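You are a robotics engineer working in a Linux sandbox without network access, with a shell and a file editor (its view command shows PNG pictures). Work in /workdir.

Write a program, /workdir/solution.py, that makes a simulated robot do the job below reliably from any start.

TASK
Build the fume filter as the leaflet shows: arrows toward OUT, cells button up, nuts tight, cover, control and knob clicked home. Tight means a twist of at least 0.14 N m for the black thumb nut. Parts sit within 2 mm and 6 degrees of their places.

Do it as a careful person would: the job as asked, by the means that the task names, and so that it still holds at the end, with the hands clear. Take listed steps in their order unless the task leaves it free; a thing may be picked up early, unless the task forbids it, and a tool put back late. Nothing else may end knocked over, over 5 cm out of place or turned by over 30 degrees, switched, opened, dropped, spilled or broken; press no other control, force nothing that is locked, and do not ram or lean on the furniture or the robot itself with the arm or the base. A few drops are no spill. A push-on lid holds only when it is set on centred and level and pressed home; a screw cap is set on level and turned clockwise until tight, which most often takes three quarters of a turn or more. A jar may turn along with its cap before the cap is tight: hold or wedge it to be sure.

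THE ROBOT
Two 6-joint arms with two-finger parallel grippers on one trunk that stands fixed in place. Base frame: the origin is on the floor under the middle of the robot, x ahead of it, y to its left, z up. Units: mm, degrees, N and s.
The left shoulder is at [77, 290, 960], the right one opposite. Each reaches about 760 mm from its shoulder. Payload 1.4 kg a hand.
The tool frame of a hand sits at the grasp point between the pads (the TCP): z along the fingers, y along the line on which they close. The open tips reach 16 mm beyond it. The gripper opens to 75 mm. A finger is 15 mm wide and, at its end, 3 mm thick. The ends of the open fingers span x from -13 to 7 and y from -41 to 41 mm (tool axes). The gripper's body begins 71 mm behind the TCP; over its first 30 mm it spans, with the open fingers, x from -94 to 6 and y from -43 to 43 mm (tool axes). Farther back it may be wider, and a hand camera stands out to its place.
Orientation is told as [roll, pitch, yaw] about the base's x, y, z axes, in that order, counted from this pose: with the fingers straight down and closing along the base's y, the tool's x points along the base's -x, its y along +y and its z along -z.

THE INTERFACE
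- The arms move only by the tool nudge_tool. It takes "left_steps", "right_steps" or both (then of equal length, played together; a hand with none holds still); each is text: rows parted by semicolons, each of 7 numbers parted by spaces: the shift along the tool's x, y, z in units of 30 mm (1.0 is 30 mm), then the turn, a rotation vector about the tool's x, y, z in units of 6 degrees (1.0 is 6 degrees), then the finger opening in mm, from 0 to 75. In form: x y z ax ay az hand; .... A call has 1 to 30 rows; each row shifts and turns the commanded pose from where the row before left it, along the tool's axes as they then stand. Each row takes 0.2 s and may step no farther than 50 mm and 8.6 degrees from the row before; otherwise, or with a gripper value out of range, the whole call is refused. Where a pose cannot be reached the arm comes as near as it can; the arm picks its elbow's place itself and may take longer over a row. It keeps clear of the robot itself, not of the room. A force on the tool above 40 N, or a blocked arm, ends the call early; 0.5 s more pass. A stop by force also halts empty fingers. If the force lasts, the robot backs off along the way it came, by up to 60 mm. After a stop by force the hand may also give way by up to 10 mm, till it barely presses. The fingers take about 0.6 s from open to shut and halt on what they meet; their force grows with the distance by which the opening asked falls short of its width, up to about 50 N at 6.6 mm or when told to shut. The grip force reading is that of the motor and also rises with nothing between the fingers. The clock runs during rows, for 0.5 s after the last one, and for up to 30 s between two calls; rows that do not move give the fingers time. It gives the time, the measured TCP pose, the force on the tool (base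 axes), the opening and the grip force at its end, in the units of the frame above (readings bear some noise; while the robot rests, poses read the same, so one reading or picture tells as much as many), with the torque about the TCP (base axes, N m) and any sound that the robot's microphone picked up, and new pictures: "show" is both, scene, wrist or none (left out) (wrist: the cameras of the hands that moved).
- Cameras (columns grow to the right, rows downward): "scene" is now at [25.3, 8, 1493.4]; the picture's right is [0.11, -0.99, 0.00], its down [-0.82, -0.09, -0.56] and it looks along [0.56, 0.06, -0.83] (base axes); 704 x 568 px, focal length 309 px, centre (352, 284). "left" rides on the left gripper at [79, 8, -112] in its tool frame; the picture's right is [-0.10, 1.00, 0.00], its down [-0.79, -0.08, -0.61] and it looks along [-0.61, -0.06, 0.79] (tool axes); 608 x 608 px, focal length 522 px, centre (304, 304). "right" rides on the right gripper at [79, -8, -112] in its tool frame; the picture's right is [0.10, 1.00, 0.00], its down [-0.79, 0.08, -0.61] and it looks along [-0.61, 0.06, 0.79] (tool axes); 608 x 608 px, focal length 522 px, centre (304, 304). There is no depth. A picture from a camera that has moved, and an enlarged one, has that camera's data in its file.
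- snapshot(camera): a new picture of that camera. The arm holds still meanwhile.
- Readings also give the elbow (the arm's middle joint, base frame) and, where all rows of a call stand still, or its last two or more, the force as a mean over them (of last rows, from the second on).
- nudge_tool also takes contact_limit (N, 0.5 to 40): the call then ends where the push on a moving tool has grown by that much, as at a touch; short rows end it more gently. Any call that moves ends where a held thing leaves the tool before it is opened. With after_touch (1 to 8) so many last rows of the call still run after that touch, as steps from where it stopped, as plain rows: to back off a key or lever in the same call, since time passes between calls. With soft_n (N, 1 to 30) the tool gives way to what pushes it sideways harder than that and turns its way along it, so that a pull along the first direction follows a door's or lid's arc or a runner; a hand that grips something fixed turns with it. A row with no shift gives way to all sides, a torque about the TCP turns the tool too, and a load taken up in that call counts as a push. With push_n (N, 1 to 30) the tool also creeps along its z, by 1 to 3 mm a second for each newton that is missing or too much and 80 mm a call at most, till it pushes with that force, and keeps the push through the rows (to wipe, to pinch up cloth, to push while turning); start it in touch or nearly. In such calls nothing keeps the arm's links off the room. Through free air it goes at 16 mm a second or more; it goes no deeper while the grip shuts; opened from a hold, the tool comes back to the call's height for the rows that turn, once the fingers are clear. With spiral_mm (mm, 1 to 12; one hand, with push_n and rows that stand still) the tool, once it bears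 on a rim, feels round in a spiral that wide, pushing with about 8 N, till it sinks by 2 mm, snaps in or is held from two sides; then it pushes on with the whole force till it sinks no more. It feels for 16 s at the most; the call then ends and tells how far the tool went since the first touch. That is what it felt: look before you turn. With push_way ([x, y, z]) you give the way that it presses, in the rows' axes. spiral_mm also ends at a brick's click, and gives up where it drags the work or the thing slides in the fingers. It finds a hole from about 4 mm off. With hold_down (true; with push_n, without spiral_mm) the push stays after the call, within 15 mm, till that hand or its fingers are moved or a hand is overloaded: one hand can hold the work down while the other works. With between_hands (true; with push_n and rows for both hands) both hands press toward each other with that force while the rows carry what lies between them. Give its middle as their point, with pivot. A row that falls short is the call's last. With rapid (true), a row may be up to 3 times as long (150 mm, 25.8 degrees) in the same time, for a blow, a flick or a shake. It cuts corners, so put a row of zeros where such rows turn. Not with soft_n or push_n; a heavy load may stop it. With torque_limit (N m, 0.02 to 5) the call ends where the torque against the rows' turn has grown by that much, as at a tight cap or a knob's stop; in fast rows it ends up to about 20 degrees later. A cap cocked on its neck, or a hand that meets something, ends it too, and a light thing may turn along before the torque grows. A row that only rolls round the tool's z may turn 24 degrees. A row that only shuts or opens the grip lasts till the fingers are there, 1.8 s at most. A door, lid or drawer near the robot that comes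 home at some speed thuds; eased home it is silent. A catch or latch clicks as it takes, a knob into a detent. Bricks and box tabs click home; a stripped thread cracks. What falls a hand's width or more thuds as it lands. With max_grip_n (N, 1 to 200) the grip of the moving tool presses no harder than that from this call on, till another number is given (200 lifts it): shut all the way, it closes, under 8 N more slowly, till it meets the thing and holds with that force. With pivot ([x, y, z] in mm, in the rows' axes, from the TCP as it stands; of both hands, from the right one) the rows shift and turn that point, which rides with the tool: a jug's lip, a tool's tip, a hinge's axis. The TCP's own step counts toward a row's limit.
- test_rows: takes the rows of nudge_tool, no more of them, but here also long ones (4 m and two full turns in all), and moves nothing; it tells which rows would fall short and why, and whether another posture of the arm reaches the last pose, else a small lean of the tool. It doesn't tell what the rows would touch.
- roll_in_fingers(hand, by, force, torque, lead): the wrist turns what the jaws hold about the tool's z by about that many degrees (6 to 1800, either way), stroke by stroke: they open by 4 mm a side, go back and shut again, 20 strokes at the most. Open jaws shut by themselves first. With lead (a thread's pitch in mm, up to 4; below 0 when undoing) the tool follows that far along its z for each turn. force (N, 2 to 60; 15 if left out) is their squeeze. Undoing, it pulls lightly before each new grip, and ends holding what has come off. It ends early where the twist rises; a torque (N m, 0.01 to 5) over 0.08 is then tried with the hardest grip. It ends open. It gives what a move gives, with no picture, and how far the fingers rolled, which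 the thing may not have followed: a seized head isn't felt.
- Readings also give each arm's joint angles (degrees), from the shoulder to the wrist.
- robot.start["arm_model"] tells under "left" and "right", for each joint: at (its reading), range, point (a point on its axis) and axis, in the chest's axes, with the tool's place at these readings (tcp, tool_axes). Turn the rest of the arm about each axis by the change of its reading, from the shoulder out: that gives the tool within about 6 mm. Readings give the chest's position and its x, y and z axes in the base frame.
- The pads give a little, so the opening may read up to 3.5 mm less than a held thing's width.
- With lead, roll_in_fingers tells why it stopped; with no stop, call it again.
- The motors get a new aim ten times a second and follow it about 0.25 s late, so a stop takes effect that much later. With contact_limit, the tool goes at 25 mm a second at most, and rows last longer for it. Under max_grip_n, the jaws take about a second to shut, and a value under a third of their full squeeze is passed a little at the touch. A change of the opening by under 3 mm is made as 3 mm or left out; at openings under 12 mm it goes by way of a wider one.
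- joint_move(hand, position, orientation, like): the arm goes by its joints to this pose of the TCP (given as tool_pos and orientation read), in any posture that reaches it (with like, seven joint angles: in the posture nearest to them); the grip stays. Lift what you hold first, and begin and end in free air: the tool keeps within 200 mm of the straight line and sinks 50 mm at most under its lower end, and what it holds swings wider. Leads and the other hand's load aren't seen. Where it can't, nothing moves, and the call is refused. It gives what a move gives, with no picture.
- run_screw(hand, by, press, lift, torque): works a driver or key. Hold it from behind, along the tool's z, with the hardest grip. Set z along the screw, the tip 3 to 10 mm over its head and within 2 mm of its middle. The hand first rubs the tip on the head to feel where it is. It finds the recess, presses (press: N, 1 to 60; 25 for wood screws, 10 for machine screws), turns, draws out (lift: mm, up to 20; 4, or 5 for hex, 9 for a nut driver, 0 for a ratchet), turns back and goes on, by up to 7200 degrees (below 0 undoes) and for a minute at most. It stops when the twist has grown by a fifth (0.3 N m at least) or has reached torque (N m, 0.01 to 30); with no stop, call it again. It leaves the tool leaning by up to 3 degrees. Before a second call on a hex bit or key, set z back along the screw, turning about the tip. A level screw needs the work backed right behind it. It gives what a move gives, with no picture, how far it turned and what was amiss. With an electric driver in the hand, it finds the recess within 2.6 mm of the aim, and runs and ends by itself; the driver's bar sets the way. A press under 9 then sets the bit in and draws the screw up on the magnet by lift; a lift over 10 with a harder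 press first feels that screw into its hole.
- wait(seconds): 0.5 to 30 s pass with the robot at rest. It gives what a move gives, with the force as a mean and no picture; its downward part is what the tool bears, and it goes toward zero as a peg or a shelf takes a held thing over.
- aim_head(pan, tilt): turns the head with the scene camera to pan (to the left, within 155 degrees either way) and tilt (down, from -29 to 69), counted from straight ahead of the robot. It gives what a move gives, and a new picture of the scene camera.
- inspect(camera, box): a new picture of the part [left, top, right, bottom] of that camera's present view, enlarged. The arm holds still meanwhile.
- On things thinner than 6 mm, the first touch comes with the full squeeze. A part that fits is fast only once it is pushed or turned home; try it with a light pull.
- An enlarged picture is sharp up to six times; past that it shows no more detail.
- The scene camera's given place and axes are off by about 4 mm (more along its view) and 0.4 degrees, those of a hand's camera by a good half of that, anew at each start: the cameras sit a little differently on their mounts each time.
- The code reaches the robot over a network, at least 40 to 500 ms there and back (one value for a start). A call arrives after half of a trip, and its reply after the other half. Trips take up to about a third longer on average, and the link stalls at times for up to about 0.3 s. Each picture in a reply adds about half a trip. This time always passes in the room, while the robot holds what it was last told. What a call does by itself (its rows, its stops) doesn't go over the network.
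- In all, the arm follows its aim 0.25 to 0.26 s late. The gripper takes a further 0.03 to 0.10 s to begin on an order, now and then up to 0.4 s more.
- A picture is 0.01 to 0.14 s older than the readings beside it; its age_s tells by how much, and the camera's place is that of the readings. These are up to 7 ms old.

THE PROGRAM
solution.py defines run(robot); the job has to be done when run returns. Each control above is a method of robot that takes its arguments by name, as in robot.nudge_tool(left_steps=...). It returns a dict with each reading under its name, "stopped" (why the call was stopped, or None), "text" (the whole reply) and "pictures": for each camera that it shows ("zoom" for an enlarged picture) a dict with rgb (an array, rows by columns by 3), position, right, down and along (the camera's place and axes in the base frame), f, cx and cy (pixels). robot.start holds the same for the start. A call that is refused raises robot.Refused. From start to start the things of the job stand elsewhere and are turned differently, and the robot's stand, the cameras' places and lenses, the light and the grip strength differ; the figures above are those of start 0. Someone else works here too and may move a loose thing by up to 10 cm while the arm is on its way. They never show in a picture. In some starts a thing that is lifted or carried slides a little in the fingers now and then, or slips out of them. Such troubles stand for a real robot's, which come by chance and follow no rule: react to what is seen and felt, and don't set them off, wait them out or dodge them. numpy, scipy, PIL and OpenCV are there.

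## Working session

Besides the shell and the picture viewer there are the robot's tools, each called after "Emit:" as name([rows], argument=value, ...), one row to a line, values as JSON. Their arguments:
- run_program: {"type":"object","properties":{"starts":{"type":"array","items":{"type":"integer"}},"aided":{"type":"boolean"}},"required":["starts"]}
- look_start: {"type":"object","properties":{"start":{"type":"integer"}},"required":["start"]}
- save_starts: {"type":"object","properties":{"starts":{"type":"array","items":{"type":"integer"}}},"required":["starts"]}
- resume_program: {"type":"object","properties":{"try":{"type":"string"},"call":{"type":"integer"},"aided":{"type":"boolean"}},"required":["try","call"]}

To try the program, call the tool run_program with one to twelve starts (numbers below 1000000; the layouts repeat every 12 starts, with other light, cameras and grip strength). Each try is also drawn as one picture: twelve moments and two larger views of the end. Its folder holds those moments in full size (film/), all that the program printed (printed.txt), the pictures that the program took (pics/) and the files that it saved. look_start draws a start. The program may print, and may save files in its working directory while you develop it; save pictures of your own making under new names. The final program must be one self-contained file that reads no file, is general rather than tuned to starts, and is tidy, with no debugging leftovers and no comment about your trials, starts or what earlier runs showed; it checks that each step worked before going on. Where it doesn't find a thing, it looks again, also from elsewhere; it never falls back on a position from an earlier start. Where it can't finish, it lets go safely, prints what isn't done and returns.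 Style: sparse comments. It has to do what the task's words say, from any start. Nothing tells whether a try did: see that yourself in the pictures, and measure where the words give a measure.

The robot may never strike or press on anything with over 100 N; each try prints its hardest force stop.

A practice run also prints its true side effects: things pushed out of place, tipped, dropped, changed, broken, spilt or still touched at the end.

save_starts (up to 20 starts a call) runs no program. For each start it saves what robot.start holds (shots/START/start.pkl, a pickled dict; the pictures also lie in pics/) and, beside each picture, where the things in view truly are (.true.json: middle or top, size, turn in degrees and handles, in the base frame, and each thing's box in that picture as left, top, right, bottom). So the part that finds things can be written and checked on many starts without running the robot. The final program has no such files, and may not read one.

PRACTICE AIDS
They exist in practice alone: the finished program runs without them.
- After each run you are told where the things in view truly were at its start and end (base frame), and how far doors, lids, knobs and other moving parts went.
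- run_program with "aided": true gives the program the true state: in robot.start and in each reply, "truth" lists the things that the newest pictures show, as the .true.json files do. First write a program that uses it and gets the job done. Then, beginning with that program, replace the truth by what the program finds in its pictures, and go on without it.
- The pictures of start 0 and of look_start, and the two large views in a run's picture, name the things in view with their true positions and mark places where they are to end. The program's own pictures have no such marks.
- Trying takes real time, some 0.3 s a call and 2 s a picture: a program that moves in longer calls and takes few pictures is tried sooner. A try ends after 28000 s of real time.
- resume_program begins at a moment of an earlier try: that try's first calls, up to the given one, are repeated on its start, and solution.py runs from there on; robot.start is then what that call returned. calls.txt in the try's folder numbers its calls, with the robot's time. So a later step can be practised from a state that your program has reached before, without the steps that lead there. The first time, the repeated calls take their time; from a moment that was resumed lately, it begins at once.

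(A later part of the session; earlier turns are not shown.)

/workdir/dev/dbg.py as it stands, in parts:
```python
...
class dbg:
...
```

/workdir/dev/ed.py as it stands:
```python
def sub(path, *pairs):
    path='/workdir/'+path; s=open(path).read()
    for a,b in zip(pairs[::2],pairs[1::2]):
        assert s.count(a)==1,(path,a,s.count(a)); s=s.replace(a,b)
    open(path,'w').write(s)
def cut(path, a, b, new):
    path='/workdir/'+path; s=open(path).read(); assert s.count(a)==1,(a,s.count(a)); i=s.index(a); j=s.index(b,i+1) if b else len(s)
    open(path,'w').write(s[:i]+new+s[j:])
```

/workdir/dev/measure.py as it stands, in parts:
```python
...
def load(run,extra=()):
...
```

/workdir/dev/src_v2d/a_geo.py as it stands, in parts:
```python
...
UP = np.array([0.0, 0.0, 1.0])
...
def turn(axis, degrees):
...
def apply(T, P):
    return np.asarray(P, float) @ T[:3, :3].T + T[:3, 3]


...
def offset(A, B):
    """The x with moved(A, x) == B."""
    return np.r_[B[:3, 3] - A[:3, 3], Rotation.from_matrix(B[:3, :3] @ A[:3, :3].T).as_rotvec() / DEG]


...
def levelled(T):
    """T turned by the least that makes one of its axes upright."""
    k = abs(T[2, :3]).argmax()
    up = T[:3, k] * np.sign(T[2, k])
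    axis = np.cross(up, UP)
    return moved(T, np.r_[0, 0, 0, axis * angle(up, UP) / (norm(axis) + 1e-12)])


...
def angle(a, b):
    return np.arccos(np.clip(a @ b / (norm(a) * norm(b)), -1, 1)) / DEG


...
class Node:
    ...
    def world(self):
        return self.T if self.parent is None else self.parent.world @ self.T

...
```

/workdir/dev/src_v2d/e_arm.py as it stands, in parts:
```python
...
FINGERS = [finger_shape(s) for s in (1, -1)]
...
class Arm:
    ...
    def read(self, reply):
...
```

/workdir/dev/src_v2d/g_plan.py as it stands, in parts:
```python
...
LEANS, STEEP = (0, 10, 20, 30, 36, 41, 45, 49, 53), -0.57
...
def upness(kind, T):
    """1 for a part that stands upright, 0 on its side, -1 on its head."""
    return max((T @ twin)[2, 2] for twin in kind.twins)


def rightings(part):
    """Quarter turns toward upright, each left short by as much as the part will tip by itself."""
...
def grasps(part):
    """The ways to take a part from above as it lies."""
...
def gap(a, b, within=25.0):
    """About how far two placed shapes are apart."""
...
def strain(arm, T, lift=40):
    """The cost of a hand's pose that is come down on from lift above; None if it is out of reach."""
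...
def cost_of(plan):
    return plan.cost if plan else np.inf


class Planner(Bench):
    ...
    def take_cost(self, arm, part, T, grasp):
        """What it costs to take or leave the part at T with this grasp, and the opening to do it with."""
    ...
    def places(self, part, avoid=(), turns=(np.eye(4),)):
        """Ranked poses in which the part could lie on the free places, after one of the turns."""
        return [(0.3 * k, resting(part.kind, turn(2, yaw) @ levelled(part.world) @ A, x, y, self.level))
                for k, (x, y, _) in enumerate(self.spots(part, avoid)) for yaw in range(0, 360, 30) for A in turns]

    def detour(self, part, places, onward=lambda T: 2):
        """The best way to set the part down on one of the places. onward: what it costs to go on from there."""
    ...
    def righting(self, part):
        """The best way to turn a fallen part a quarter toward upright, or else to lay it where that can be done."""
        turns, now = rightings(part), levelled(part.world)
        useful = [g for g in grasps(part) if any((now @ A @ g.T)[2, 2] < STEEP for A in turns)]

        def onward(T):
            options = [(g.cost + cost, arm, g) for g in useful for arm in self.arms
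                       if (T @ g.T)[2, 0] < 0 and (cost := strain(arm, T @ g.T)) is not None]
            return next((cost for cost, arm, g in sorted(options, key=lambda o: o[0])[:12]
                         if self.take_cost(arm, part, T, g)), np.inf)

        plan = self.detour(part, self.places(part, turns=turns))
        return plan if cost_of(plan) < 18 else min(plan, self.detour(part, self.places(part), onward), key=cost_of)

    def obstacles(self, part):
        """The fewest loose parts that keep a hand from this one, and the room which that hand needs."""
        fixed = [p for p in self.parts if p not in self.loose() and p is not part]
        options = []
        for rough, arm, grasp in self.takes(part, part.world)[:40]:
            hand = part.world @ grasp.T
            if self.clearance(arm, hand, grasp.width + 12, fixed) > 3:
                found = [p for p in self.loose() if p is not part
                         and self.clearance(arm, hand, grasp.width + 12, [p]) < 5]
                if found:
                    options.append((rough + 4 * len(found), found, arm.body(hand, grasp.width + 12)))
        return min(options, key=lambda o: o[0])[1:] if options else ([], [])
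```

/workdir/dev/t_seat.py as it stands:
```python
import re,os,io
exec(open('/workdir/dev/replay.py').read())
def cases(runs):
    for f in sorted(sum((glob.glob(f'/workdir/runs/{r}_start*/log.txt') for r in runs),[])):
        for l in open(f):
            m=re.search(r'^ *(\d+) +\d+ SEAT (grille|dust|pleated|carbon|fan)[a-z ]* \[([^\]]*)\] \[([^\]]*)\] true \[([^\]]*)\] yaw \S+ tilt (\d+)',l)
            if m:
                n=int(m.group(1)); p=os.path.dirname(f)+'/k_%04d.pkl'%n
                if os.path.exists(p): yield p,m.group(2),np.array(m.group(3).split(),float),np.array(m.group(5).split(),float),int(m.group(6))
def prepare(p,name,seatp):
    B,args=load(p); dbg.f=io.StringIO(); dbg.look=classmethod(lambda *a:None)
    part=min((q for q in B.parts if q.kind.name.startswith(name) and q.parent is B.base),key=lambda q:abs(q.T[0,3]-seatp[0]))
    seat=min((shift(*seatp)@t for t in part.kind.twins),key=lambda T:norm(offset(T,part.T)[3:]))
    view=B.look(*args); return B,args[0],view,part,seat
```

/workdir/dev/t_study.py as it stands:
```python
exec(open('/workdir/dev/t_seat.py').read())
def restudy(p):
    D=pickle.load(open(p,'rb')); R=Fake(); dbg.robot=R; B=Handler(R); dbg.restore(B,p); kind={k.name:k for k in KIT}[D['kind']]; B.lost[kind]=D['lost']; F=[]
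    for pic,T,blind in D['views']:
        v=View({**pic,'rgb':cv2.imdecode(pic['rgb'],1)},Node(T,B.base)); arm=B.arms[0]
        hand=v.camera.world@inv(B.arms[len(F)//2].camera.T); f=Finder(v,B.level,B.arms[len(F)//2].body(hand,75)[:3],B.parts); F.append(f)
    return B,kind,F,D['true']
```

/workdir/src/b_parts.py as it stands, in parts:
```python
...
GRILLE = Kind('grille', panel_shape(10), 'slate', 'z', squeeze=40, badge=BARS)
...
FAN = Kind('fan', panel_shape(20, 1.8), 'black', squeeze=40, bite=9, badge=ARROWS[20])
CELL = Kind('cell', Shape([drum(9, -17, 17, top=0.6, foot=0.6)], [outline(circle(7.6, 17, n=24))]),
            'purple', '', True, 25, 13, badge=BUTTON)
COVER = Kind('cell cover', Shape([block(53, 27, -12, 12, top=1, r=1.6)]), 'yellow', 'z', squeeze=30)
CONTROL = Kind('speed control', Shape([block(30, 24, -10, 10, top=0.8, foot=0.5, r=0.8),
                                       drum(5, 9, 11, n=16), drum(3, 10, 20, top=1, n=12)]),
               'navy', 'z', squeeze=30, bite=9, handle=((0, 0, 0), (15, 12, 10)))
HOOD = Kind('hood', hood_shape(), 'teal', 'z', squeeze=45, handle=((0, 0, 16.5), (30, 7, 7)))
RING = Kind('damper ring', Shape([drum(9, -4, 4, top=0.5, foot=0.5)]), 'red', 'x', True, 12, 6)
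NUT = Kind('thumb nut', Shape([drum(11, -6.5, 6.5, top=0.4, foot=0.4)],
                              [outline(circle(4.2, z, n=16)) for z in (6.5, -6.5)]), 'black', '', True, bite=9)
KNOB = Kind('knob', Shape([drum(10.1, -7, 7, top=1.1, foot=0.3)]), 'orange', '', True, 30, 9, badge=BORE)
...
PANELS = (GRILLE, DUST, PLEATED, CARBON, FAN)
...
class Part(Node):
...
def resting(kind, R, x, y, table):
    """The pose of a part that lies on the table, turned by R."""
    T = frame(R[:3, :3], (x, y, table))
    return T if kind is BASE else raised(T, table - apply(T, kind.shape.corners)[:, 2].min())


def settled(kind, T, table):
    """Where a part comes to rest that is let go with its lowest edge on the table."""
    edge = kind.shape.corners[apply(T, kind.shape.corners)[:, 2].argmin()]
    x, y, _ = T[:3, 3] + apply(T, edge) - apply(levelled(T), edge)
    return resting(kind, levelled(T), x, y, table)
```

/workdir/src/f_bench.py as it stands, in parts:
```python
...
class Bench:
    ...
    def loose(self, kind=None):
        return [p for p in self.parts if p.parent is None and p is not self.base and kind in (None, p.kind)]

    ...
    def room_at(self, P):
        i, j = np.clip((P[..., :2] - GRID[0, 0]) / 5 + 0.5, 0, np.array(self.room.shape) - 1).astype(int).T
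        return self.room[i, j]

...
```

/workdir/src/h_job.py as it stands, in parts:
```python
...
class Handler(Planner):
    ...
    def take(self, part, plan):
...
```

```bash
cd /workdir; for s in 215 218; do echo == $s; awk '/DONE damper ring/{n++} n>=2' runs/056_start$s/log.txt | grep -v " settle\| landed" | cut -c1-170 | head -60; done
```

```text
== 215
 298   443 DONE damper ring
 298   443 stage thumb nut [ 530.1 -269.4  753. ] right 12.04 22.07 36.01
 301   450   look r [ 0.4  0.6  0.4  0.3 -0.3  0. ] spee:0.77 thum:0.85 thum:0.96
 306   458   look r [ 0.1  0.2 -0.1  0.   0.1  0. ] thum:0.90 thum:0.97
 307   459  take thumb nut [-0.6 -0.5  0.1  0.2  0.1 -0.1]
 309   462  gap 21.10 22.07 16.10
 313   472   look r [ 1.3 -0.2  2.   0.6 -0.2 -0. ] cell:0.84 knob:0.83 spee:0.79 thum:0.71 thum:0.99
 335   508   look r [ 0.8 -0.7  0.   0.3  0.1 -0. ] cell:0.84 knob:0.85 spee:0.79 thum:0.76 thum:0.74[-3.9 -0.1  0.  -0.  -0.  -0.7]
 335   508 stage thumb nut [ 527.4 -216.3  757.5] right 2.93 13.00 10.00
 338   516   look r [-0.3 -0.4 -0.4  0.   0.  -0. ] thum:0.93 thum:0.83
 347   531   look r [-0.   0.5  0.7 -0.1 -0.  -0. ] thum:0.96 thum:0.82
 352   539   look r [-0.   0.  -0.  -0.1 -0.1 -0. ] thum:0.92 thum:0.76
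 354   542  take thumb nut [ 1.   0.2  0.7 -0.  -0.5 -0.7]
 356   546  gap 13.00 13.00 16.20
 360   552   look r [-0.1  0.1 -0.6 -0.2 -0.1 -0. ] base:0.84 hood:0.84 spee:0.84 thum:0.83
 377   576   look r [-0.3  0.4  0.5 -0.1  0.  -0. ] base:0.85[ 1.  -1.9 -0.  -0.  -0.  -0.2] spee:0.88 thum:0.77
 377   576 stage thumb nut [ 531.7 -214.6  757.5] right 3.01 13.00 10.00
 380   581   look r [ 0.3 -0.3  0.7  0.1 -0.1 -0. ] base:0.82 spee:0.87 thum:0.80
 385   588   look r [-0.2  0.1  0.6 -0.1 -0.1  0. ] spee:0.86 thum:0.76
 387   591  take thumb nut [-1.2  0.6  1.  -0.1 -0.2  0.3]
 389   594  gap 13.00 13.00 16.80
 393   600   look r [-0.3  0.4 -0.9 -0.1 -0.1  0. ] base:0.82[ 1.4 -1.8  0.  -0.   0.  -0.1] hood:0.76 spee:0.85 thum:0.83
 410   624   look r [-0.1  0.2  0.2 -0.   0.  -0. ] base:0.77 spee:0.86 thum:0.83
 410   624 stage thumb nut [ 532.1 -216.   757.5] right 3.01 13.00 10.00
 413   629   look r [ 0.1  0.3  0.7  0.1 -0.  -0. ] base:0.80[ 0.2 -2.9 -0.  -0.   0.   0. ] spee:0.83 thum:0.80
 416   634   look r [-0.1 -0.4  0.2 -0.  -0.   0. ] spee:0.90 thum:0.84
 418   638  take thumb nut [ 0.2 -1.4 -1.   0.3 -0.2  0. ]
 420   640  gap 13.00 13.00 16.60
 424   646   look r [-0.2  0.4 -1.1 -0.1 -0.1 -0. ] base:0.82[ 1.1 -1.8  0.  -0.  -0.  -0. ] hood:0.78 spee:0.82 thum:0.85
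 441   670   look r [-0.   0.4  0.1 -0.  -0.   0. ] base:0.85[ 0.8 -2.   0.  -0.  -0.  -0.1] hood:0.78 spee:0.84 thum:0.86
 441   670 stage thumb nut [ 531.  -216.6  757.5] right 3.01 13.00 10.00
 444   675   look r [-0.   0.3  0.8  0.1 -0.1 -0. ] base:0.82[ 0.4 -3.  -0.  -0.   0.  -0.3] hood:0.74 spee:0.84 thum:0.76
 449   683   look r [-0.1 -0.3  0.4 -0.  -0.   0. ] spee:0.86 thum:0.82
 451   685  take thumb nut [-0.8 -1.3 -0.5 -0.3 -0.   0.4]
 453   688  gap 13.00 13.00 19.10
 457   694   look r [-0.2  0.3 -1.3 -0.1  0.  -0. ] base:0.84 hood:0.73 spee:0.84 thum:0.78
 474   718   look r [-0.2  0.4  0.1  0.  -0.   0. ] base:0.85[ 0.9 -1.9  0.  -0.   0.  -0.1] hood:0.78 spee:0.84 thum:0.85
 474   718 stage thumb nut [ 530.8 -216.3  757.5] right 3.00 13.00 10.00
 477   723   look r [ 0.   0.3  0.5  0.2 -0.1 -0. ] base:0.83[ 0.4 -3.  -0.  -0.   0.  -0.1] hood:0.77 spee:0.82 thum:0.80
 482   730   look r [-0.1 -0.4  0.8 -0.1  0.   0. ] spee:0.85 thum:0.78
 491   747   look r [-0.1  0.   0.3 -0.1 -0.  -0. ] spee:0.88 thum:0.79
 493   750  take thumb nut [-1.   0.2 -0.4 -0.   0.   0.2]
 495   753  gap 13.00 13.00 16.50
 499   758   look r [-0.2  0.3 -0.9 -0.1 -0.   0. ] base:0.84 hood:0.77 spee:0.81 thum:0.94[  1.8  -0.    8.9  -0.1 -25.    0.2]
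 521   796   look r [-0.1 -0.6 -0.8  0.1  0.2  0.1] base:0.80[ 2.6  1.6  0.   0.  -0.   0.3] thum:0.81[-2.1  0.7  0.  -0.  -0.   0.3]
 521   796 stage thumb nut [ 531.9 -211.9  757.5] right 2.99 13.00 10.00
 524   802   look r [ 0.1  1.  -0.3 -0.2 -0.2  0. ] base:0.81[ 1.3 -1.5  0.  -0.   0.   0.1] hood:0.76 spee:0.83 thum:0.84[-1.8 -2.3 -0.  -0.  -0.   0.2]
 527   808   look r [ 0.2 -0.1  1.2 -0.2 -0.1  0. ] spee:0.87 thum:0.84
 529   811  take thumb nut [-0.6  0.4  0.1  0.  -0.1 -0.1]
 531   814  gap 13.00 13.00 17.10
 535   819   look r [-0.2  0.4 -0.9 -0.  -0.1  0. ] base:0.83[ 1.1 -1.8  0.  -0.  -0.  -0.1] hood:0.73 spee:0.82 thum:0.77
 552   843   look r [-0.2  0.3  0.2 -0.  -0.   0. ] base:0.85[ 1.2 -1.8  0.  -0.  -0.  -0.1] hood:0.79 spee:0.82 thum:0.80
 552   843 stage thumb nut [ 530.4 -214.5  757.5] right 2.99 13.00 10.00
 555   848   look r [ 0.1  0.3  0.6  0.  -0.1  0. ] base:0.85[ 0.4 -2.4 -0.  -0.   0.  -0.1] hood:0.77 spee:0.85 thum:0.78
 560   856   look r [-0.1 -0.2  0.5 -0.1 -0.1 -0. ] spee:0.88 thum:0.82
 562   859  take thumb nut [-0.8 -1.7 -0.1 -0.1 -0.1 -0.2]
 564   862  gap 13.00 13.00 19.60
 568   867   look r [-0.2  0.4 -0.8 -0.   0.   0. ] base:0.84[ 1.1 -1.8  0.  -0.  -0.  -0.1] hood:0.71 spee:0.82 thum:0.85
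 585   892   look r [-0.1  0.2 -0.   0.  -0.  -0. ] base:0.81 hood:0.80 spee:0.82 thum:0.81
 585   892 GAVE UP thumb nut the thumb nut cannot be brought to its place
== 218
 267   444 DONE damper ring
 267   444 stage thumb nut [ 644.6 -322.6  743. ] right 13.15 22.07 36.01
 270   451   look r [-0.4  0.  -2.1  0.1  0.3 -0. ] thum:0.94
 275   460   look r [ 0.6  0.1 -1.5  0.1  0.  -0. ] thum:0.97
 276   462  take thumb nut [ 0.6 -0.3  0.3  0.1  0.2  0.4]
 278   466  gap 21.10 22.07 15.90
 283   478   look r [ 0.8 -0.7  0.9  0.   0.1  0. ] cell:0.96 knob:0.91 spee:0.70 thum:0.77 thum:0.98
 299   504   look r [ 0.2 -1.2 -1.3 -0.1  0.3 -0.1] cell:0.99 knob:0.83 spee:0.75 thum:0.82 thum:0.91[-0.1  1.6  0.  -0.   0.  -1.3]
 299   504 stage thumb nut [ 593.2 -249.   747.6] right 4.48 13.00 20.00
 302   512   look r [-0.3  0.  -0.1  0.   0.  -0.1] thum:0.94 thum:0.82
 307   521   look r [ 0.   0.4  0.   0.1 -0.   0. ] thum:0.98 thum:0.87
 312   530   look r [ 0.  -0.2  0.2 -0.   0.  -0. ] thum:0.98 thum:0.91
 314   534  take thumb nut [ 0.4 -1.8 -1.   0.3 -0.2 -1. ]
 316   537  gap 13.00 13.00 17.40
 320   544   look r [-0.5 -1.6 -0.8  0.3  0.2 -0.3] base:0.76[-0.2 -3.4  0.   0.  -0.1  0. ] hood:0.59[ 1.3 -1.7  0.1  2.3  0.8 -0.3] dust:0.83[-0.4  1.5 -0.   0.   0.   
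 338   572   look r [ 0.1  0.6  0.   0.  -0.1  0.1] base:0.75 hood:0.54[ 1.3 -1.6  0.1  1.7  0.8 -0.1] dust:0.82[-0.1 -2.  -0.   0.   0.   4.6] knob:0.93 damp:0.89 gril:0
 338   572 stage thumb nut [ 511.6 -171.4  747.6] right 3.05 13.00 10.00
 341   578   look r [-0.1 -0.3 -0.3 -0.1  0.  -0.1] base:0.75 hood:0.56[ 1.3 -1.5  0.2  1.9  0.3 -0. ] knob:0.93 damp:0.87 thum:0.70
 346   587   look r [-0.1  0.3  0.7 -0.1  0.  -0. ] base:0.85 hood:0.73 knob:0.92 thum:0.75
 348   590  take thumb nut [-0.3  0.1  1.2  0.1  0.1  0.5]
 350   594  gap 13.00 13.00 16.10
 354   599   look r [-0.1  0.4 -1.8 -0.   0.  -0. ] base:0.76 hood:0.60[ 1.3 -1.5  0.3  2.1  0.3 -0.2] knob:0.95 damp:0.87 thum:0.90
 371   626   look r [-0.   0.1  0.3 -0.   0.  -0. ] base:0.75 hood:0.48[ 1.  -1.4  0.1  1.2  0.5  0.2] knob:0.92 damp:0.94 thum:0.76
 371   626 stage thumb nut [ 515.6 -171.2  747.6] right 3.04 13.00 10.00
 374   632   look r [-0.1  0.   0.1 -0.   0.   0. ] base:0.76 hood:0.48[ 0.9 -1.3  0.1  1.2  0.6  0.2] knob:0.96 damp:0.94 thum:0.72
 379   640   look r [ 0.1 -0.1  1.   0.  -0.1 -0. ] base:0.89 knob:0.93 thum:0.79
 381   643  take thumb nut [ 1.5 -0.8  0.4  0.2 -0.4 -0.4]
 383   647  gap 13.00 13.00 16.40
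 387   652   look r [-0.   0.1 -1.3 -0.1  0.1 -0. ] base:0.78 hood:0.54[ 1.1 -1.5  0.2  1.8  0.4 -0. ] knob:0.96 damp:0.94 thum:0.94
 404   679   look r [-0.2  0.  -0.   0.   0.   0. ] base:0.77 hood:0.48[ 1.  -1.4  0.1  1.2  0.6  0.2] knob:0.95 damp:0.93 thum:0.75
 404   679 stage thumb nut [ 516.2 -172.2  747.6] right 3.04 13.00 10.00
 407   685   look r [ 0.1  0.1  0.5  0.1 -0.1 -0. ] base:0.75 hood:0.50[ 0.9 -1.2  0.2  1.2  0.3  0.1] knob:0.95 damp:0.95 thum:0.71
 412   693   look r [ 0.1 -0.2  0.4 -0.  -0.  -0. ] base:0.88 knob:0.93 thum:0.78
 414   696  take thumb nut [ 0.9 -1.7 -0.5 -0.2  0.  -0.6]
 416   700  gap 13.00 13.00 16.50
 420   706   look r [-0.1  0.2 -1.   0.   0.1  0. ] base:0.77 hood:0.49[ 1.1 -1.4  0.1  1.5  0.5  0.1] knob:0.95 damp:0.91 thum:0.95
 437   732   look r [-0.1  0.1  0.2 -0.1  0.  -0. ] base:0.77 hood:0.47[ 0.9 -1.3  0.1  1.   0.6  0.3] knob:0.95 damp:0.94 thum:0.76
 437   732 stage thumb nut [ 516.7 -170.5  747.6] right 3.05 13.00 10.00
 440   738   look r [ 0.1  0.2  0.6  0.1 -0.1 -0. ] base:0.75 hood:0.47 knob:0.96 damp:0.95 thum:0.74
 443   744   look r [-0.1 -0.1  0.2 -0.  -0.  -0. ] base:0.89 knob:0.93 thum:0.82
 445   747  take thumb nut [ 0.2 -0.4 -0.3  0.2 -0.  -0.1]
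 447   750  gap 13.00 13.00 18.30
 451   756   look r [ 0.1  0.1 -1.4 -0.1  0.  -0. ] base:0.77 hood:0.61[ 1.4 -1.5  0.2  2.2  0.3 -0.2] knob:0.96 damp:0.92 thum:0.86
 467   782   look r [-0.   0.   0.1 -0.   0.1 -0. ] base:0.74 hood:0.52[ 1.1 -1.5  0.1  1.6  0.4  0.1] knob:0.95 damp:0.94 thum:0.75
 467   782 stage thumb nut [ 514.6 -171.7  747.6] right 3.04 13.00 10.00
 470   787   look r [-0.1 -0.   0.1 -0.   0.  -0. ] base:0.75 hood:0.48[ 1.  -1.3  0.1  1.2  0.5  0.2] knob:0.95 damp:0.95 thum:0.76
 475   795   look r [ 0.2 -0.4  0.7  0.  -0.  -0. ] base:0.87 hood:0.61 knob:0.94 thum:0.82
 477   798  take thumb nut [-0.5 -2.1 -1.2  0.1  0.3 -0.3]
 479   802  gap 13.00 13.00 16.40
 483   808   look r [-0.1  0.1 -1.2 -0.   0.1  0. ] base:0.77 hood:0.51[ 1.2 -1.5  0.2  1.7  0.4  0. ] knob:0.94 damp:0.94 thum:0.95
 500   834   look r [-0.2  0.3  0.1  0.1  0.  -0. ] base:0.76 hood:0.50[ 1.  -1.4  0.1  1.4  0.4  0.1] knob:0.94[ 0.9 -1.9  0.   0.  -0.   0.2] damp:0.93 thum:0.77
 500   834 stage thumb nut [ 516.8 -171.4  747.6] right 3.05 13.00 10.00
 503   840   look r [ 0.1  0.2  0.7  0.1 -0.  -0. ] base:0.74 hood:0.57 knob:0.99 damp:0.94 thum:0.74
 506   846   look r [ 0.2 -0.2  0.4 -0.  -0.  -0. ] base:0.88 knob:0.94 thum:0.74
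 508   850  take thumb nut [ 1.  -1.8 -1.  -0.1 -0.1 -0.9]
 510   853  gap 13.00 13.00 17.20
 514   859   look r [-0.   0.2 -0.9 -0.  -0.  -0. ] base:0.76 hood:0.46[ 0.9 -1.4  0.1  1.1  0.5  0.2] knob:0.96 damp:0.90 thum:0.79
 531   886   look r [ 0.   0.1 -0.2 -0.  -0.   0. ] base:0.75 hood:0.58[ 1.3 -1.5  0.3  2.   0.3 -0.1] knob:0.94 damp:0.91 thum:0.74
 531   886 GAVE UP thumb nut the thumb nut cannot be brought to its place
```

```bash
cd /workdir; ls runs/056_start215/k_03[3-9]*; cat > /tmp/i.py <<'EOF'
exec(open('/workdir/dev/t_study.py').read())
for rec in ('056_start215/k_0380','056_start218/k_0374'):
    B,args=load('/workdir/runs/'+rec+'.pkl'); dbg.f=io.StringIO()
    p=args[1]; print(p.kind.name,p.T.round(2))
    turns,now=rightings(p),levelled(p.world)
    print([offset(np.eye(4),A)[3:].round() for A in turns])
    plan=B.detour(p,B.places(p,turns=turns)); print(plan and plan.cost)
    useful=[g for g in grasps(p) if any((now@A@g.T)[2,2]<STEEP for A in turns)]
    for g in useful:
        A=turns[0]; T=resting(NUT,now@A,500,-200,B.level)
        low0=apply(p.world@g.T,FINGERS[0].corners)[:,2].min()-B.level
        low1=apply(T@g.T,FINGERS[0].corners)[:,2].min()-B.level
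        print(round(g.width),round(g.cost,1),'lean',round(angle((now@g.T)[:3,2],-UP)),round(angle((T@g.T)[:3,2],-UP)),'low',low0.round(1),low1.round(1),[ (c:=B.take_cost(a,p,p.world,g)) and round(c[0],1) for a in B.arms])
EOF
python /tmp/i.py
```

```text
runs/056_start215/k_0335.pkl
runs/056_start215/k_0338.pkl
runs/056_start215/k_0347.pkl
runs/056_start215/k_0352.pkl
runs/056_start215/k_0360.pkl
runs/056_start215/k_0377.pkl
runs/056_start215/k_0380.pkl
runs/056_start215/k_0385.pkl
runs/056_start215/k_0393.pkl
thumb nut [[  -0.    -0.9   -0.5  531.7]
 [   0.    -0.5    0.9 -214.6]
 [  -1.     0.     0.   757.5]
 [   0.     0.     0.     1. ]]
[array([  0., -65.,   0.])]
None
22 0.8 lean 10 55 low 6.1 2.2 [None, np.float64(4.0)]
22 1.8 lean 10 55 low 6.1 -0.1 [None, np.float64(3.1)]
22 1.8 lean 10 55 low 6.1 4.5 [None, np.float64(5.6)]
22 1.7 lean 20 45 low 6.1 2.7 [None, None]
22 2.7 lean 20 45 low 6.1 0.4 [None, None]
22 2.7 lean 20 45 low 6.1 4.9 [None, None]
22 2.5 lean 30 35 low 6.1 3.3 [None, None]
22 3.5 lean 30 35 low 6.1 1.0 [None, None]
22 3.5 lean 30 35 low 6.1 5.5 [None, None]
22 3.0 lean 36 29 low 6.1 3.7 [None, None]
22 4.0 lean 36 29 low 6.1 1.5 [None, None]
22 4.0 lean 36 29 low 6.1 6.0 [None, None]
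22 3.4 lean 41 24 low 6.1 4.1 [None, None]
22 4.4 lean 41 24 low 6.1 1.9 [None, None]
22 4.4 lean 41 24 low 6.1 6.4 [None, None]
22 3.8 lean 45 20 low 6.1 4.5 [None, None]
22 4.8 lean 45 20 low 6.1 2.2 [None, None]
22 4.8 lean 45 20 low 6.1 6.7 [None, None]
22 4.1 lean 49 16 low 0.2 4.8 [None, None]
22 5.1 lean 49 16 low 0.2 2.6 [None, None]
22 5.1 lean 49 16 low 0.2 7.1 [None, None]
22 4.4 lean 53 12 low -5.7 5.2 [None, None]
22 5.4 lean 53 12 low -5.7 3.0 [None, None]
22 5.4 lean 53 12 low -5.7 7.5 [None, None]
22 0.8 lean 10 55 low 6.1 -11.6 [None, np.float64(1.1)]
22 1.8 lean 10 55 low 6.1 -9.4 [None, np.float64(1.1)]
22 1.8 lean 10 55 low 6.1 -13.9 [None, np.float64(1.0)]
22 1.7 lean 20 45 low 6.1 3.5 [None, None]
22 2.7 lean 20 45 low 6.1 5.8 [None, None]
22 2.7 lean 20 45 low 6.1 1.2 [None, None]
22 2.5 lean 30 35 low 6.1 4.1 [None, None]
22 3.5 lean 30 35 low 6.1 6.3 [None, None]
22 3.5 lean 30 35 low 6.1 1.8 [None, None]
22 3.0 lean 36 29 low 6.1 4.5 [None, None]
22 4.0 lean 36 29 low 6.1 6.7 [None, None]
22 4.0 lean 36 29 low 6.1 2.2 [None, None]
22 3.4 lean 41 24 low 6.1 4.8 [None, None]
22 4.4 lean 41 24 low 6.1 7.1 [None, None]
22 4.4 lean 41 24 low 6.1 2.5 [None, None]
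22 3.8 lean 45 20 low 6.1 5.1 [None, None]
22 4.8 lean 45 20 low 6.1 7.4 [None, None]
22 4.8 lean 45 20 low 6.1 2.9 [None, None]
22 4.1 lean 49 16 low 6.1 5.4 [None, None]
22 5.1 lean 49 16 low 6.1 7.7 [None, None]
22 5.1 lean 49 16 low 6.1 3.2 [None, None]
22 4.4 lean 53 12 low 6.1 5.8 [None, None]
22 5.4 lean 53 12 low 6.1 8.0 [None, None]
22 5.4 lean 53 12 low 6.1 3.5 [None, None]
thumb nut [[  -0.    -0.8   -0.5  515.6]
 [   0.    -0.5    0.8 -171.2]
 [  -1.     0.     0.   747.6]
 [   0.     0.     0.     1. ]]
[array([  0., -65.,   0.])]
None
22 0.8 lean 10 55 low 6.1 2.2 [None, None]
22 1.8 lean 10 55 low 6.1 -0.1 [None, None]
22 1.8 lean 10 55 low 6.1 4.5 [None, None]
22 1.7 lean 20 45 low 6.1 2.7 [None, None]
22 2.7 lean 20 45 low 6.1 0.4 [None, None]
22 2.7 lean 20 45 low 6.1 4.9 [None, None]
22 2.5 lean 30 35 low 6.1 3.3 [None, None]
22 3.5 lean 30 35 low 6.1 1.0 [None, None]
22 3.5 lean 30 35 low 6.1 5.5 [None, None]
22 3.0 lean 36 29 low 6.1 3.7 [None, None]
22 4.0 lean 36 29 low 6.1 1.5 [None, None]
22 4.0 lean 36 29 low 6.1 6.0 [None, None]
22 3.4 lean 41 24 low 6.1 4.1 [None, None]
22 4.4 lean 41 24 low 6.1 1.9 [None, None]
22 4.4 lean 41 24 low 6.1 6.4 [None, None]
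22 3.8 lean 45 20 low 6.1 4.5 [None, None]
22 4.8 lean 45 20 low 6.1 2.2 [None, None]
22 4.8 lean 45 20 low 6.1 6.7 [None, None]
22 4.1 lean 49 16 low 0.1 4.8 [None, None]
22 5.1 lean 49 16 low 0.1 2.6 [None, None]
22 5.1 lean 49 16 low 0.1 7.1 [None, None]
22 4.4 lean 53 12 low -5.7 5.2 [None, None]
22 5.4 lean 53 12 low -5.7 3.0 [None, None]
22 5.4 lean 53 12 low -5.7 7.5 [None, None]
22 0.8 lean 10 55 low 6.1 -11.6 [None, np.float64(1.2)]
22 1.8 lean 10 55 low 6.1 -9.4 [None, np.float64(1.2)]
22 1.8 lean 10 55 low 6.1 -13.9 [None, np.float64(1.2)]
22 1.7 lean 20 45 low 6.1 3.5 [None, None]
22 2.7 lean 20 45 low 6.1 5.8 [None, None]
22 2.7 lean 20 45 low 6.1 1.2 [None, None]
22 2.5 lean 30 35 low 6.1 4.1 [None, None]
22 3.5 lean 30 35 low 6.1 6.3 [None, None]
22 3.5 lean 30 35 low 6.1 1.8 [None, None]
22 3.0 lean 36 29 low 6.1 4.5 [None, None]
22 4.0 lean 36 29 low 6.1 6.7 [None, None]
22 4.0 lean 36 29 low 6.1 2.2 [None, None]
22 3.4 lean 41 24 low 6.1 4.8 [None, None]
22 4.4 lean 41 24 low 6.1 7.1 [None, None]
22 4.4 lean 41 24 low 6.1 2.5 [None, None]
22 3.8 lean 45 20 low 6.1 5.1 [None, None]
22 4.8 lean 45 20 low 6.1 7.4 [None, None]
22 4.8 lean 45 20 low 6.1 2.9 [None, None]
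22 4.1 lean 49 16 low 6.1 5.4 [None, None]
22 5.1 lean 49 16 low 6.1 7.7 [None, None]
22 5.1 lean 49 16 low 6.1 3.2 [None, None]
22 4.4 lean 53 12 low 6.1 5.8 [None, None]
22 5.4 lean 53 12 low 6.1 8.0 [None, None]
22 5.4 lean 53 12 low 6.1 3.5 [None, None]
```

```bash
cd /workdir; cat > dev/t_right.py <<'EOF'
exec(open('/workdir/dev/t_study.py').read())
rng=np.random.default_rng(int(sys.argv[1])); 
cases={'nut':(NUT,[turn(1,90),turn(0,180)]),'ring':(RING,[turn(1,90)]),'knob':(KNOB,[turn(1,90),turn(0,180)]),'cell':(CELL,[turn(1,90),turn(0,180)]),
 'cover':(COVER,[turn(1,90),turn(0,90),turn(0,180)]),'control':(CONTROL,[turn(1,90),turn(0,90)]),'fan':(FAN,[turn(1,90),turn(0,90),turn(0,180)]),'grille':(GRILLE,[turn(1,90)]),'hood':(HOOD,[turn(0,166)])}
for name in sys.argv[2:] or cases:
  kind,ways=cases[name]
  for W in ways:
    B,args=load('/workdir/runs/056_start215/k_0380.pkl'); dbg.f=io.StringIO()
    keep=[p for p in B.loose() if p.kind not in PANELS[:3] and p.kind is not kind]
    B.parts=[p for p in B.parts if p not in B.loose() or p in keep]
    while True:
        p=Part(kind,resting(kind,turn(2,rng.uniform(0,360))@W,rng.uniform(400,680),rng.uniform(-330,380),B.level))
        if min(gap(p,q) for q in B.parts)>20 and B.room_at(p.T[:3,3])>50: break
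    B.parts.append(p); out=[]; t=time.time(); at=p.T[:2,3].round()
    for k in range(7):
        if upness(kind,p.world)>.7: break
        plan=B.righting(p)
        if not plan: out.append(None); break
        before=upness(kind,p.world); p.T=settled(kind,plan.T,B.level); out.append((round(float(plan.cost),1),round(upness(kind,p.world))))
    print(name,at,'OK ' if upness(kind,p.world)>.7 else 'BAD',out,round(time.time()-t),flush=True)
EOF
(timeout 500 python dev/t_right.py 0 > /tmp/r0.txt 2>&1 &); timeout 500 python dev/t_right.py 1 > /tmp/r1.txt 2>&1; sleep 20; cat /tmp/r0.txt /tmp/r1.txt
```

```text
nut [ 476. -301.] OK  [(8.7, 1)] 1
nut [628. 318.] OK  [(15.3, 0), (8.0, 1)] 9
ring [604.  56.] BAD [None] 1
knob [ 628. -328.] BAD [(7.9, 0), (2.3, 0), (2.3, 0), (2.3, 0), (2.3, 0), (2.3, 0), (2.3, 0)] 11
knob [409. 188.] OK  [(12.5, 0), (4.2, 0), (5.1, 1)] 11
cell [642.  54.] BAD [None] 0
cell [ 518. -310.] OK  [(8.2, 0), (6.3, 0), (3.6, 0), (9.9, 1)] 6
cover [588. 130.] OK  [(5.2, 0), (6.2, 1)] 2
cover [507. 378.] OK  [(6.6, 1)] 1
cover [ 547. -110.] OK  [(13.1, 0), (4.9, 0), (11.5, 1)] 2
control [649. 333.] OK  [(6.6, 1)] 1
control [ 560. -101.] OK  [(9.6, 0), (4.5, 0), (8.2, 1)] 5
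fan [ 645. -288.] OK  [(7.4, 0), (10.3, 1)] 3
fan [664. -71.] BAD [None] 0
fan [667.  25.] OK  [(9.1, 0), (8.7, 1)] 1
grille [574. 377.] OK  [(9.7, 1)] 1
hood [ 671. -320.] BAD [None] 0
nut [ 666. -228.] OK  [(6.7, 1)] 1
nut [515.  60.] OK  [(12.8, 0), (8.1, 1)] 7
ring [611.  52.] OK  [(11.8, 1)] 1
knob [ 621. -115.] OK  [(5.8, 0), (3.0, 0), (11.1, 1)] 3
knob [536. 366.] OK  [(7.7, 0), (5.5, 1)] 5
cell [603.  54.] BAD [None] 6
cell [445. 359.] OK  [(5.6, 0), (6.7, 0), (6.2, 1)] 8
cover [548.  -4.] OK  [(7.2, 0), (6.2, 1)] 2
cover [473. 266.] OK  [(7.9, 1)] 1
cover [454. 240.] OK  [(9.3, 0), (6.2, 1)] 2
control [423. 277.] OK  [(5.8, 1)] 1
control [645.   5.] OK  [(10.7, 1)] 0
fan [ 634. -130.] OK  [(14.3, 1)] 0
fan [518.  89.] OK  [(6.8, 1)] 1
fan [648. 139.] OK  [(8.4, 0), (7.5, 1)] 1
grille [ 615. -180.] OK  [(7.6, 0), (15.6, 1)] 3
hood [583. -24.] BAD [None] 0
```

```bash
cd /workdir; cat > /tmp/e.py <<'EOF'
exec(open('/workdir/dev/ed.py').read())
cut('src/g_plan.py','''        turns, now = rightings(part), levelled(part.world)''','''    def obstacles''','''        def onward(T):
            options = [(rest + cost, rest, arm, g) for rest, arm, g in useful
                       if (cost := strain(arm, T @ g.T)) is not None]
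            return next((rest + take[0] + 4 for _, rest, arm, g in sorted(options, key=lambda o: o[0])[:12]
                         if (take := self.take_cost(arm, part, T, g))), np.inf)

        ends, useful = self.places(part, turns=rightings(part)), []
        if cost_of(plan := self.detour(part, ends)) < 18:
            return plan
        for g, arm in itertools.product(grasps(part), self.arms):
            reached = [(rank + cost, T) for rank, T in ends if (cost := strain(arm, T @ g.T)) is not None]
            useful += [(g.cost + cost, arm, g) for cost, T in sorted(reached, key=lambda o: o[0])[:1]
                       if self.take_cost(arm, part, T, g)]
        return min(plan, self.detour(part, self.places(part), onward), key=cost_of)

''')
EOF
python /tmp/e.py; (timeout 550 python dev/t_right.py 0 > /tmp/r0.txt 2>&1 &); timeout 550 python dev/t_right.py 1 > /tmp/r1.txt 2>&1; sleep 15; cat /tmp/r0.txt /tmp/r1.txt; cat dev/t_fall.py | head -30
```

```text
nut [ 476. -301.] OK  [(8.7, 1)] 1
nut [628. 318.] OK  [(15.3, 0), (8.0, 1)] 8
ring [604.  56.] BAD [None] 15
knob [ 628. -328.] OK  [(9.4, 0), (3.9, 1)] 8
knob [409. 188.] OK  [(12.5, 0), (7.3, 0), (4.6, 1)] 19
cell [642.  54.] BAD [None] 11
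cell [ 518. -310.] OK  [(8.2, 0), (15.1, 0), (12.2, 1)] 12
cover [588. 130.] OK  [(10.2, 0), (5.1, 1)] 10
cover [507. 378.] OK  [(6.6, 1)] 1
cover [ 547. -110.] OK  [(13.1, 0), (9.9, 0), (4.6, 1)] 9
control [649. 333.] OK  [(6.6, 1)] 1
control [ 560. -101.] BAD [None] 9
nut [ 666. -228.] OK  [(6.7, 1)] 1
nut [515.  60.] OK  [(12.8, 0), (8.1, 1)] 7
ring [611.  52.] OK  [(11.8, 1)] 1
knob [ 621. -115.] OK  [(15.1, 0), (10.7, 1)] 8
knob [536. 366.] OK  [(7.7, 0), (5.5, 1)] 4
cell [603.  54.] OK  [(15.7, 0), (7.2, 1)] 12
cell [445. 359.] OK  [(5.6, 0), (8.6, 0), (5.9, 1)] 18
cover [548.  -4.] OK  [(11.8, 0), (5.1, 1)] 12
cover [473. 266.] OK  [(7.9, 1)] 1
cover [454. 240.] OK  [(9.3, 0), (6.2, 1)] 2
control [423. 277.] OK  [(5.8, 1)] 1
control [645.   5.] OK  [(10.7, 1)] 0
fan [ 634. -130.] OK  [(14.3, 1)] 0
fan [518.  89.] OK  [(6.8, 1)] 1
fan [648. 139.] OK  [(8.4, 0), (7.5, 1)] 3
grille [ 615. -180.] OK  [(20.3, 0), (13.6, 1)] 11
hood [583. -24.] BAD [None] 12
exec(open('/workdir/dev/replay.py').read())
KN={k.name:k for k in KIT}; ims=[]
for f in sorted(glob.glob('/workdir/runs/035_start*/c_*.pkl')):
    D=pickle.load(open(f,'rb'))
    if len(sys.argv)>1 and not any(a in f or a in D['kind'] for a in sys.argv[1:]): continue
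    R=Fake(); dbg.robot=R; B=Handler(R); dbg.restore(B,f); kind=KN[D['kind']]
    p=D['shots'][0]['zoom']; v=View({**p,'rgb':cv2.imdecode(p['rgb'],1)},Node(camera_frame(p)))
    known=[q for q in B.parts if norm(q.T[:3,3]-D['T'][:3,3])>1]
    hands=[n for arm in B.arms for n in arm.body()+[arm.camera]]
    # knob etc. keep their survey frame: refit known ones
    for q in known: fit([v],[q],{q:(5,5,.05,.1,.1,3)},known,(3,2,1.5,1))
    F=Finder(v,B.level,hands); t0=time.time(); part=F.find(kind,known,True); dbg.f=open('/dev/null','w')
    msg='NONE'
    if part:
        sc=[v.likeness(kind.badge,part.T@A,known) for A in kind.badge.turns] if kind.badge else []
        v.orient(part,known+[part])
        msg='m%.2f d%s up%s %s'%(part.merit,(part.T[:3,3]-D['T'][:3,3]).round(0),part.T[2,:3].round(0)+0,[round(float(s),2) for s in sc if s is not None])
        if D['tag']=='LAID': msg+=' zdot %.1f'%(part.T[:3,2]@D['T'][:3,2])
        im=dbg.overlay(v,[part],known); u=v.project(part.T[:3,3])[0].astype(int); ims.append(cv2.getRectSubPix(im,(220,220),tuple(map(float,u)))[:,:,::-1].copy())
    print(f[-18:-4],D['tag'][:4],kind.name[:8],'%.1fs'%(time.time()-t0),msg)
from grid import grid
grid(ims,10,160)
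```

```bash
cd /workdir; cat > /tmp/e.py <<'EOF'
exec(open('/workdir/dev/ed.py').read())
sub('src/g_plan.py','''sorted(reached, key=lambda o: o[0])[:1]
                       if self.take_cost(arm, part, T, g)]''','''sorted(reached, key=lambda o: o[0])[:6]
                       if self.take_cost(arm, part, T, g)][:1]''')
EOF
python /tmp/e.py; timeout 560 python dev/t_right.py 0 > /tmp/r0.txt 2>&1 & timeout 560 python dev/t_right.py 2 > /tmp/r1.txt 2>&1; wait; cat /tmp/r0.txt /tmp/r1.txt
```

```text
nut [ 476. -301.] OK  [(8.7, 1)] 1
nut [628. 318.] OK  [(15.3, 0), (8.0, 1)] 14
ring [604.  56.] BAD [None] 19
knob [ 628. -328.] OK  [(9.4, 0), (3.9, 1)] 8
knob [409. 188.] OK  [(12.5, 0), (7.3, 0), (4.6, 1)] 20
cell [642.  54.] BAD [None] 15
cell [ 518. -310.] OK  [(8.2, 0), (15.1, 0), (12.2, 1)] 14
cover [588. 130.] OK  [(10.2, 0), (5.1, 1)] 12
cover [507. 378.] OK  [(6.6, 1)] 1
cover [ 547. -110.] OK  [(13.1, 0), (9.9, 0), (4.6, 1)] 15
control [649. 333.] OK  [(6.6, 1)] 1
control [ 560. -101.] OK  [(12.8, 0), (6.4, 1)] 11
fan [ 645. -288.] OK  [(13.2, 0), (8.4, 1)] 11
fan [664. -71.] BAD [None] 11
fan [667.  25.] OK  [(9.1, 0), (8.7, 1)] 1
grille [574. 377.] OK  [(9.7, 1)] 1
hood [ 671. -320.] BAD [None] 14
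nut [484. 248.] OK  [(5.8, 1)] 2
nut [568. 187.] OK  [(13.3, 0), (5.7, 1)] 7
ring [587. -30.] OK  [(9.7, 1)] 1
knob [650. 221.] OK  [(7.2, 1)] 2
knob [659.   4.] OK  [(11.7, 0), (6.9, 1)] 2
cell [580. -41.] BAD [None] 12
cell [650. 106.] OK  [(7.6, 0), (7.1, 1)] 2
cover [651. 263.] OK  [(6.7, 1)] 1
cover [673.  90.] OK  [(19.6, 0), (5.2, 1)] 11
cover [451.  99.] OK  [(9.5, 0), (5.4, 1)] 3
control [406. 261.] OK  [(5.4, 1)] 1
control [526.  17.] OK  [(12.4, 0), (5.8, 1)] 12
fan [561. 108.] OK  [(11.8, 0), (5.9, 1)] 13
fan [ 670. -169.] OK  [(14.1, 0), (6.3, 1)] 13
fan [ 555. -300.] OK  [(8.8, 0), (13.2, 1)] 2
grille [660. 227.] BAD [None] 10
hood [480. 316.] BAD [None] 16
```

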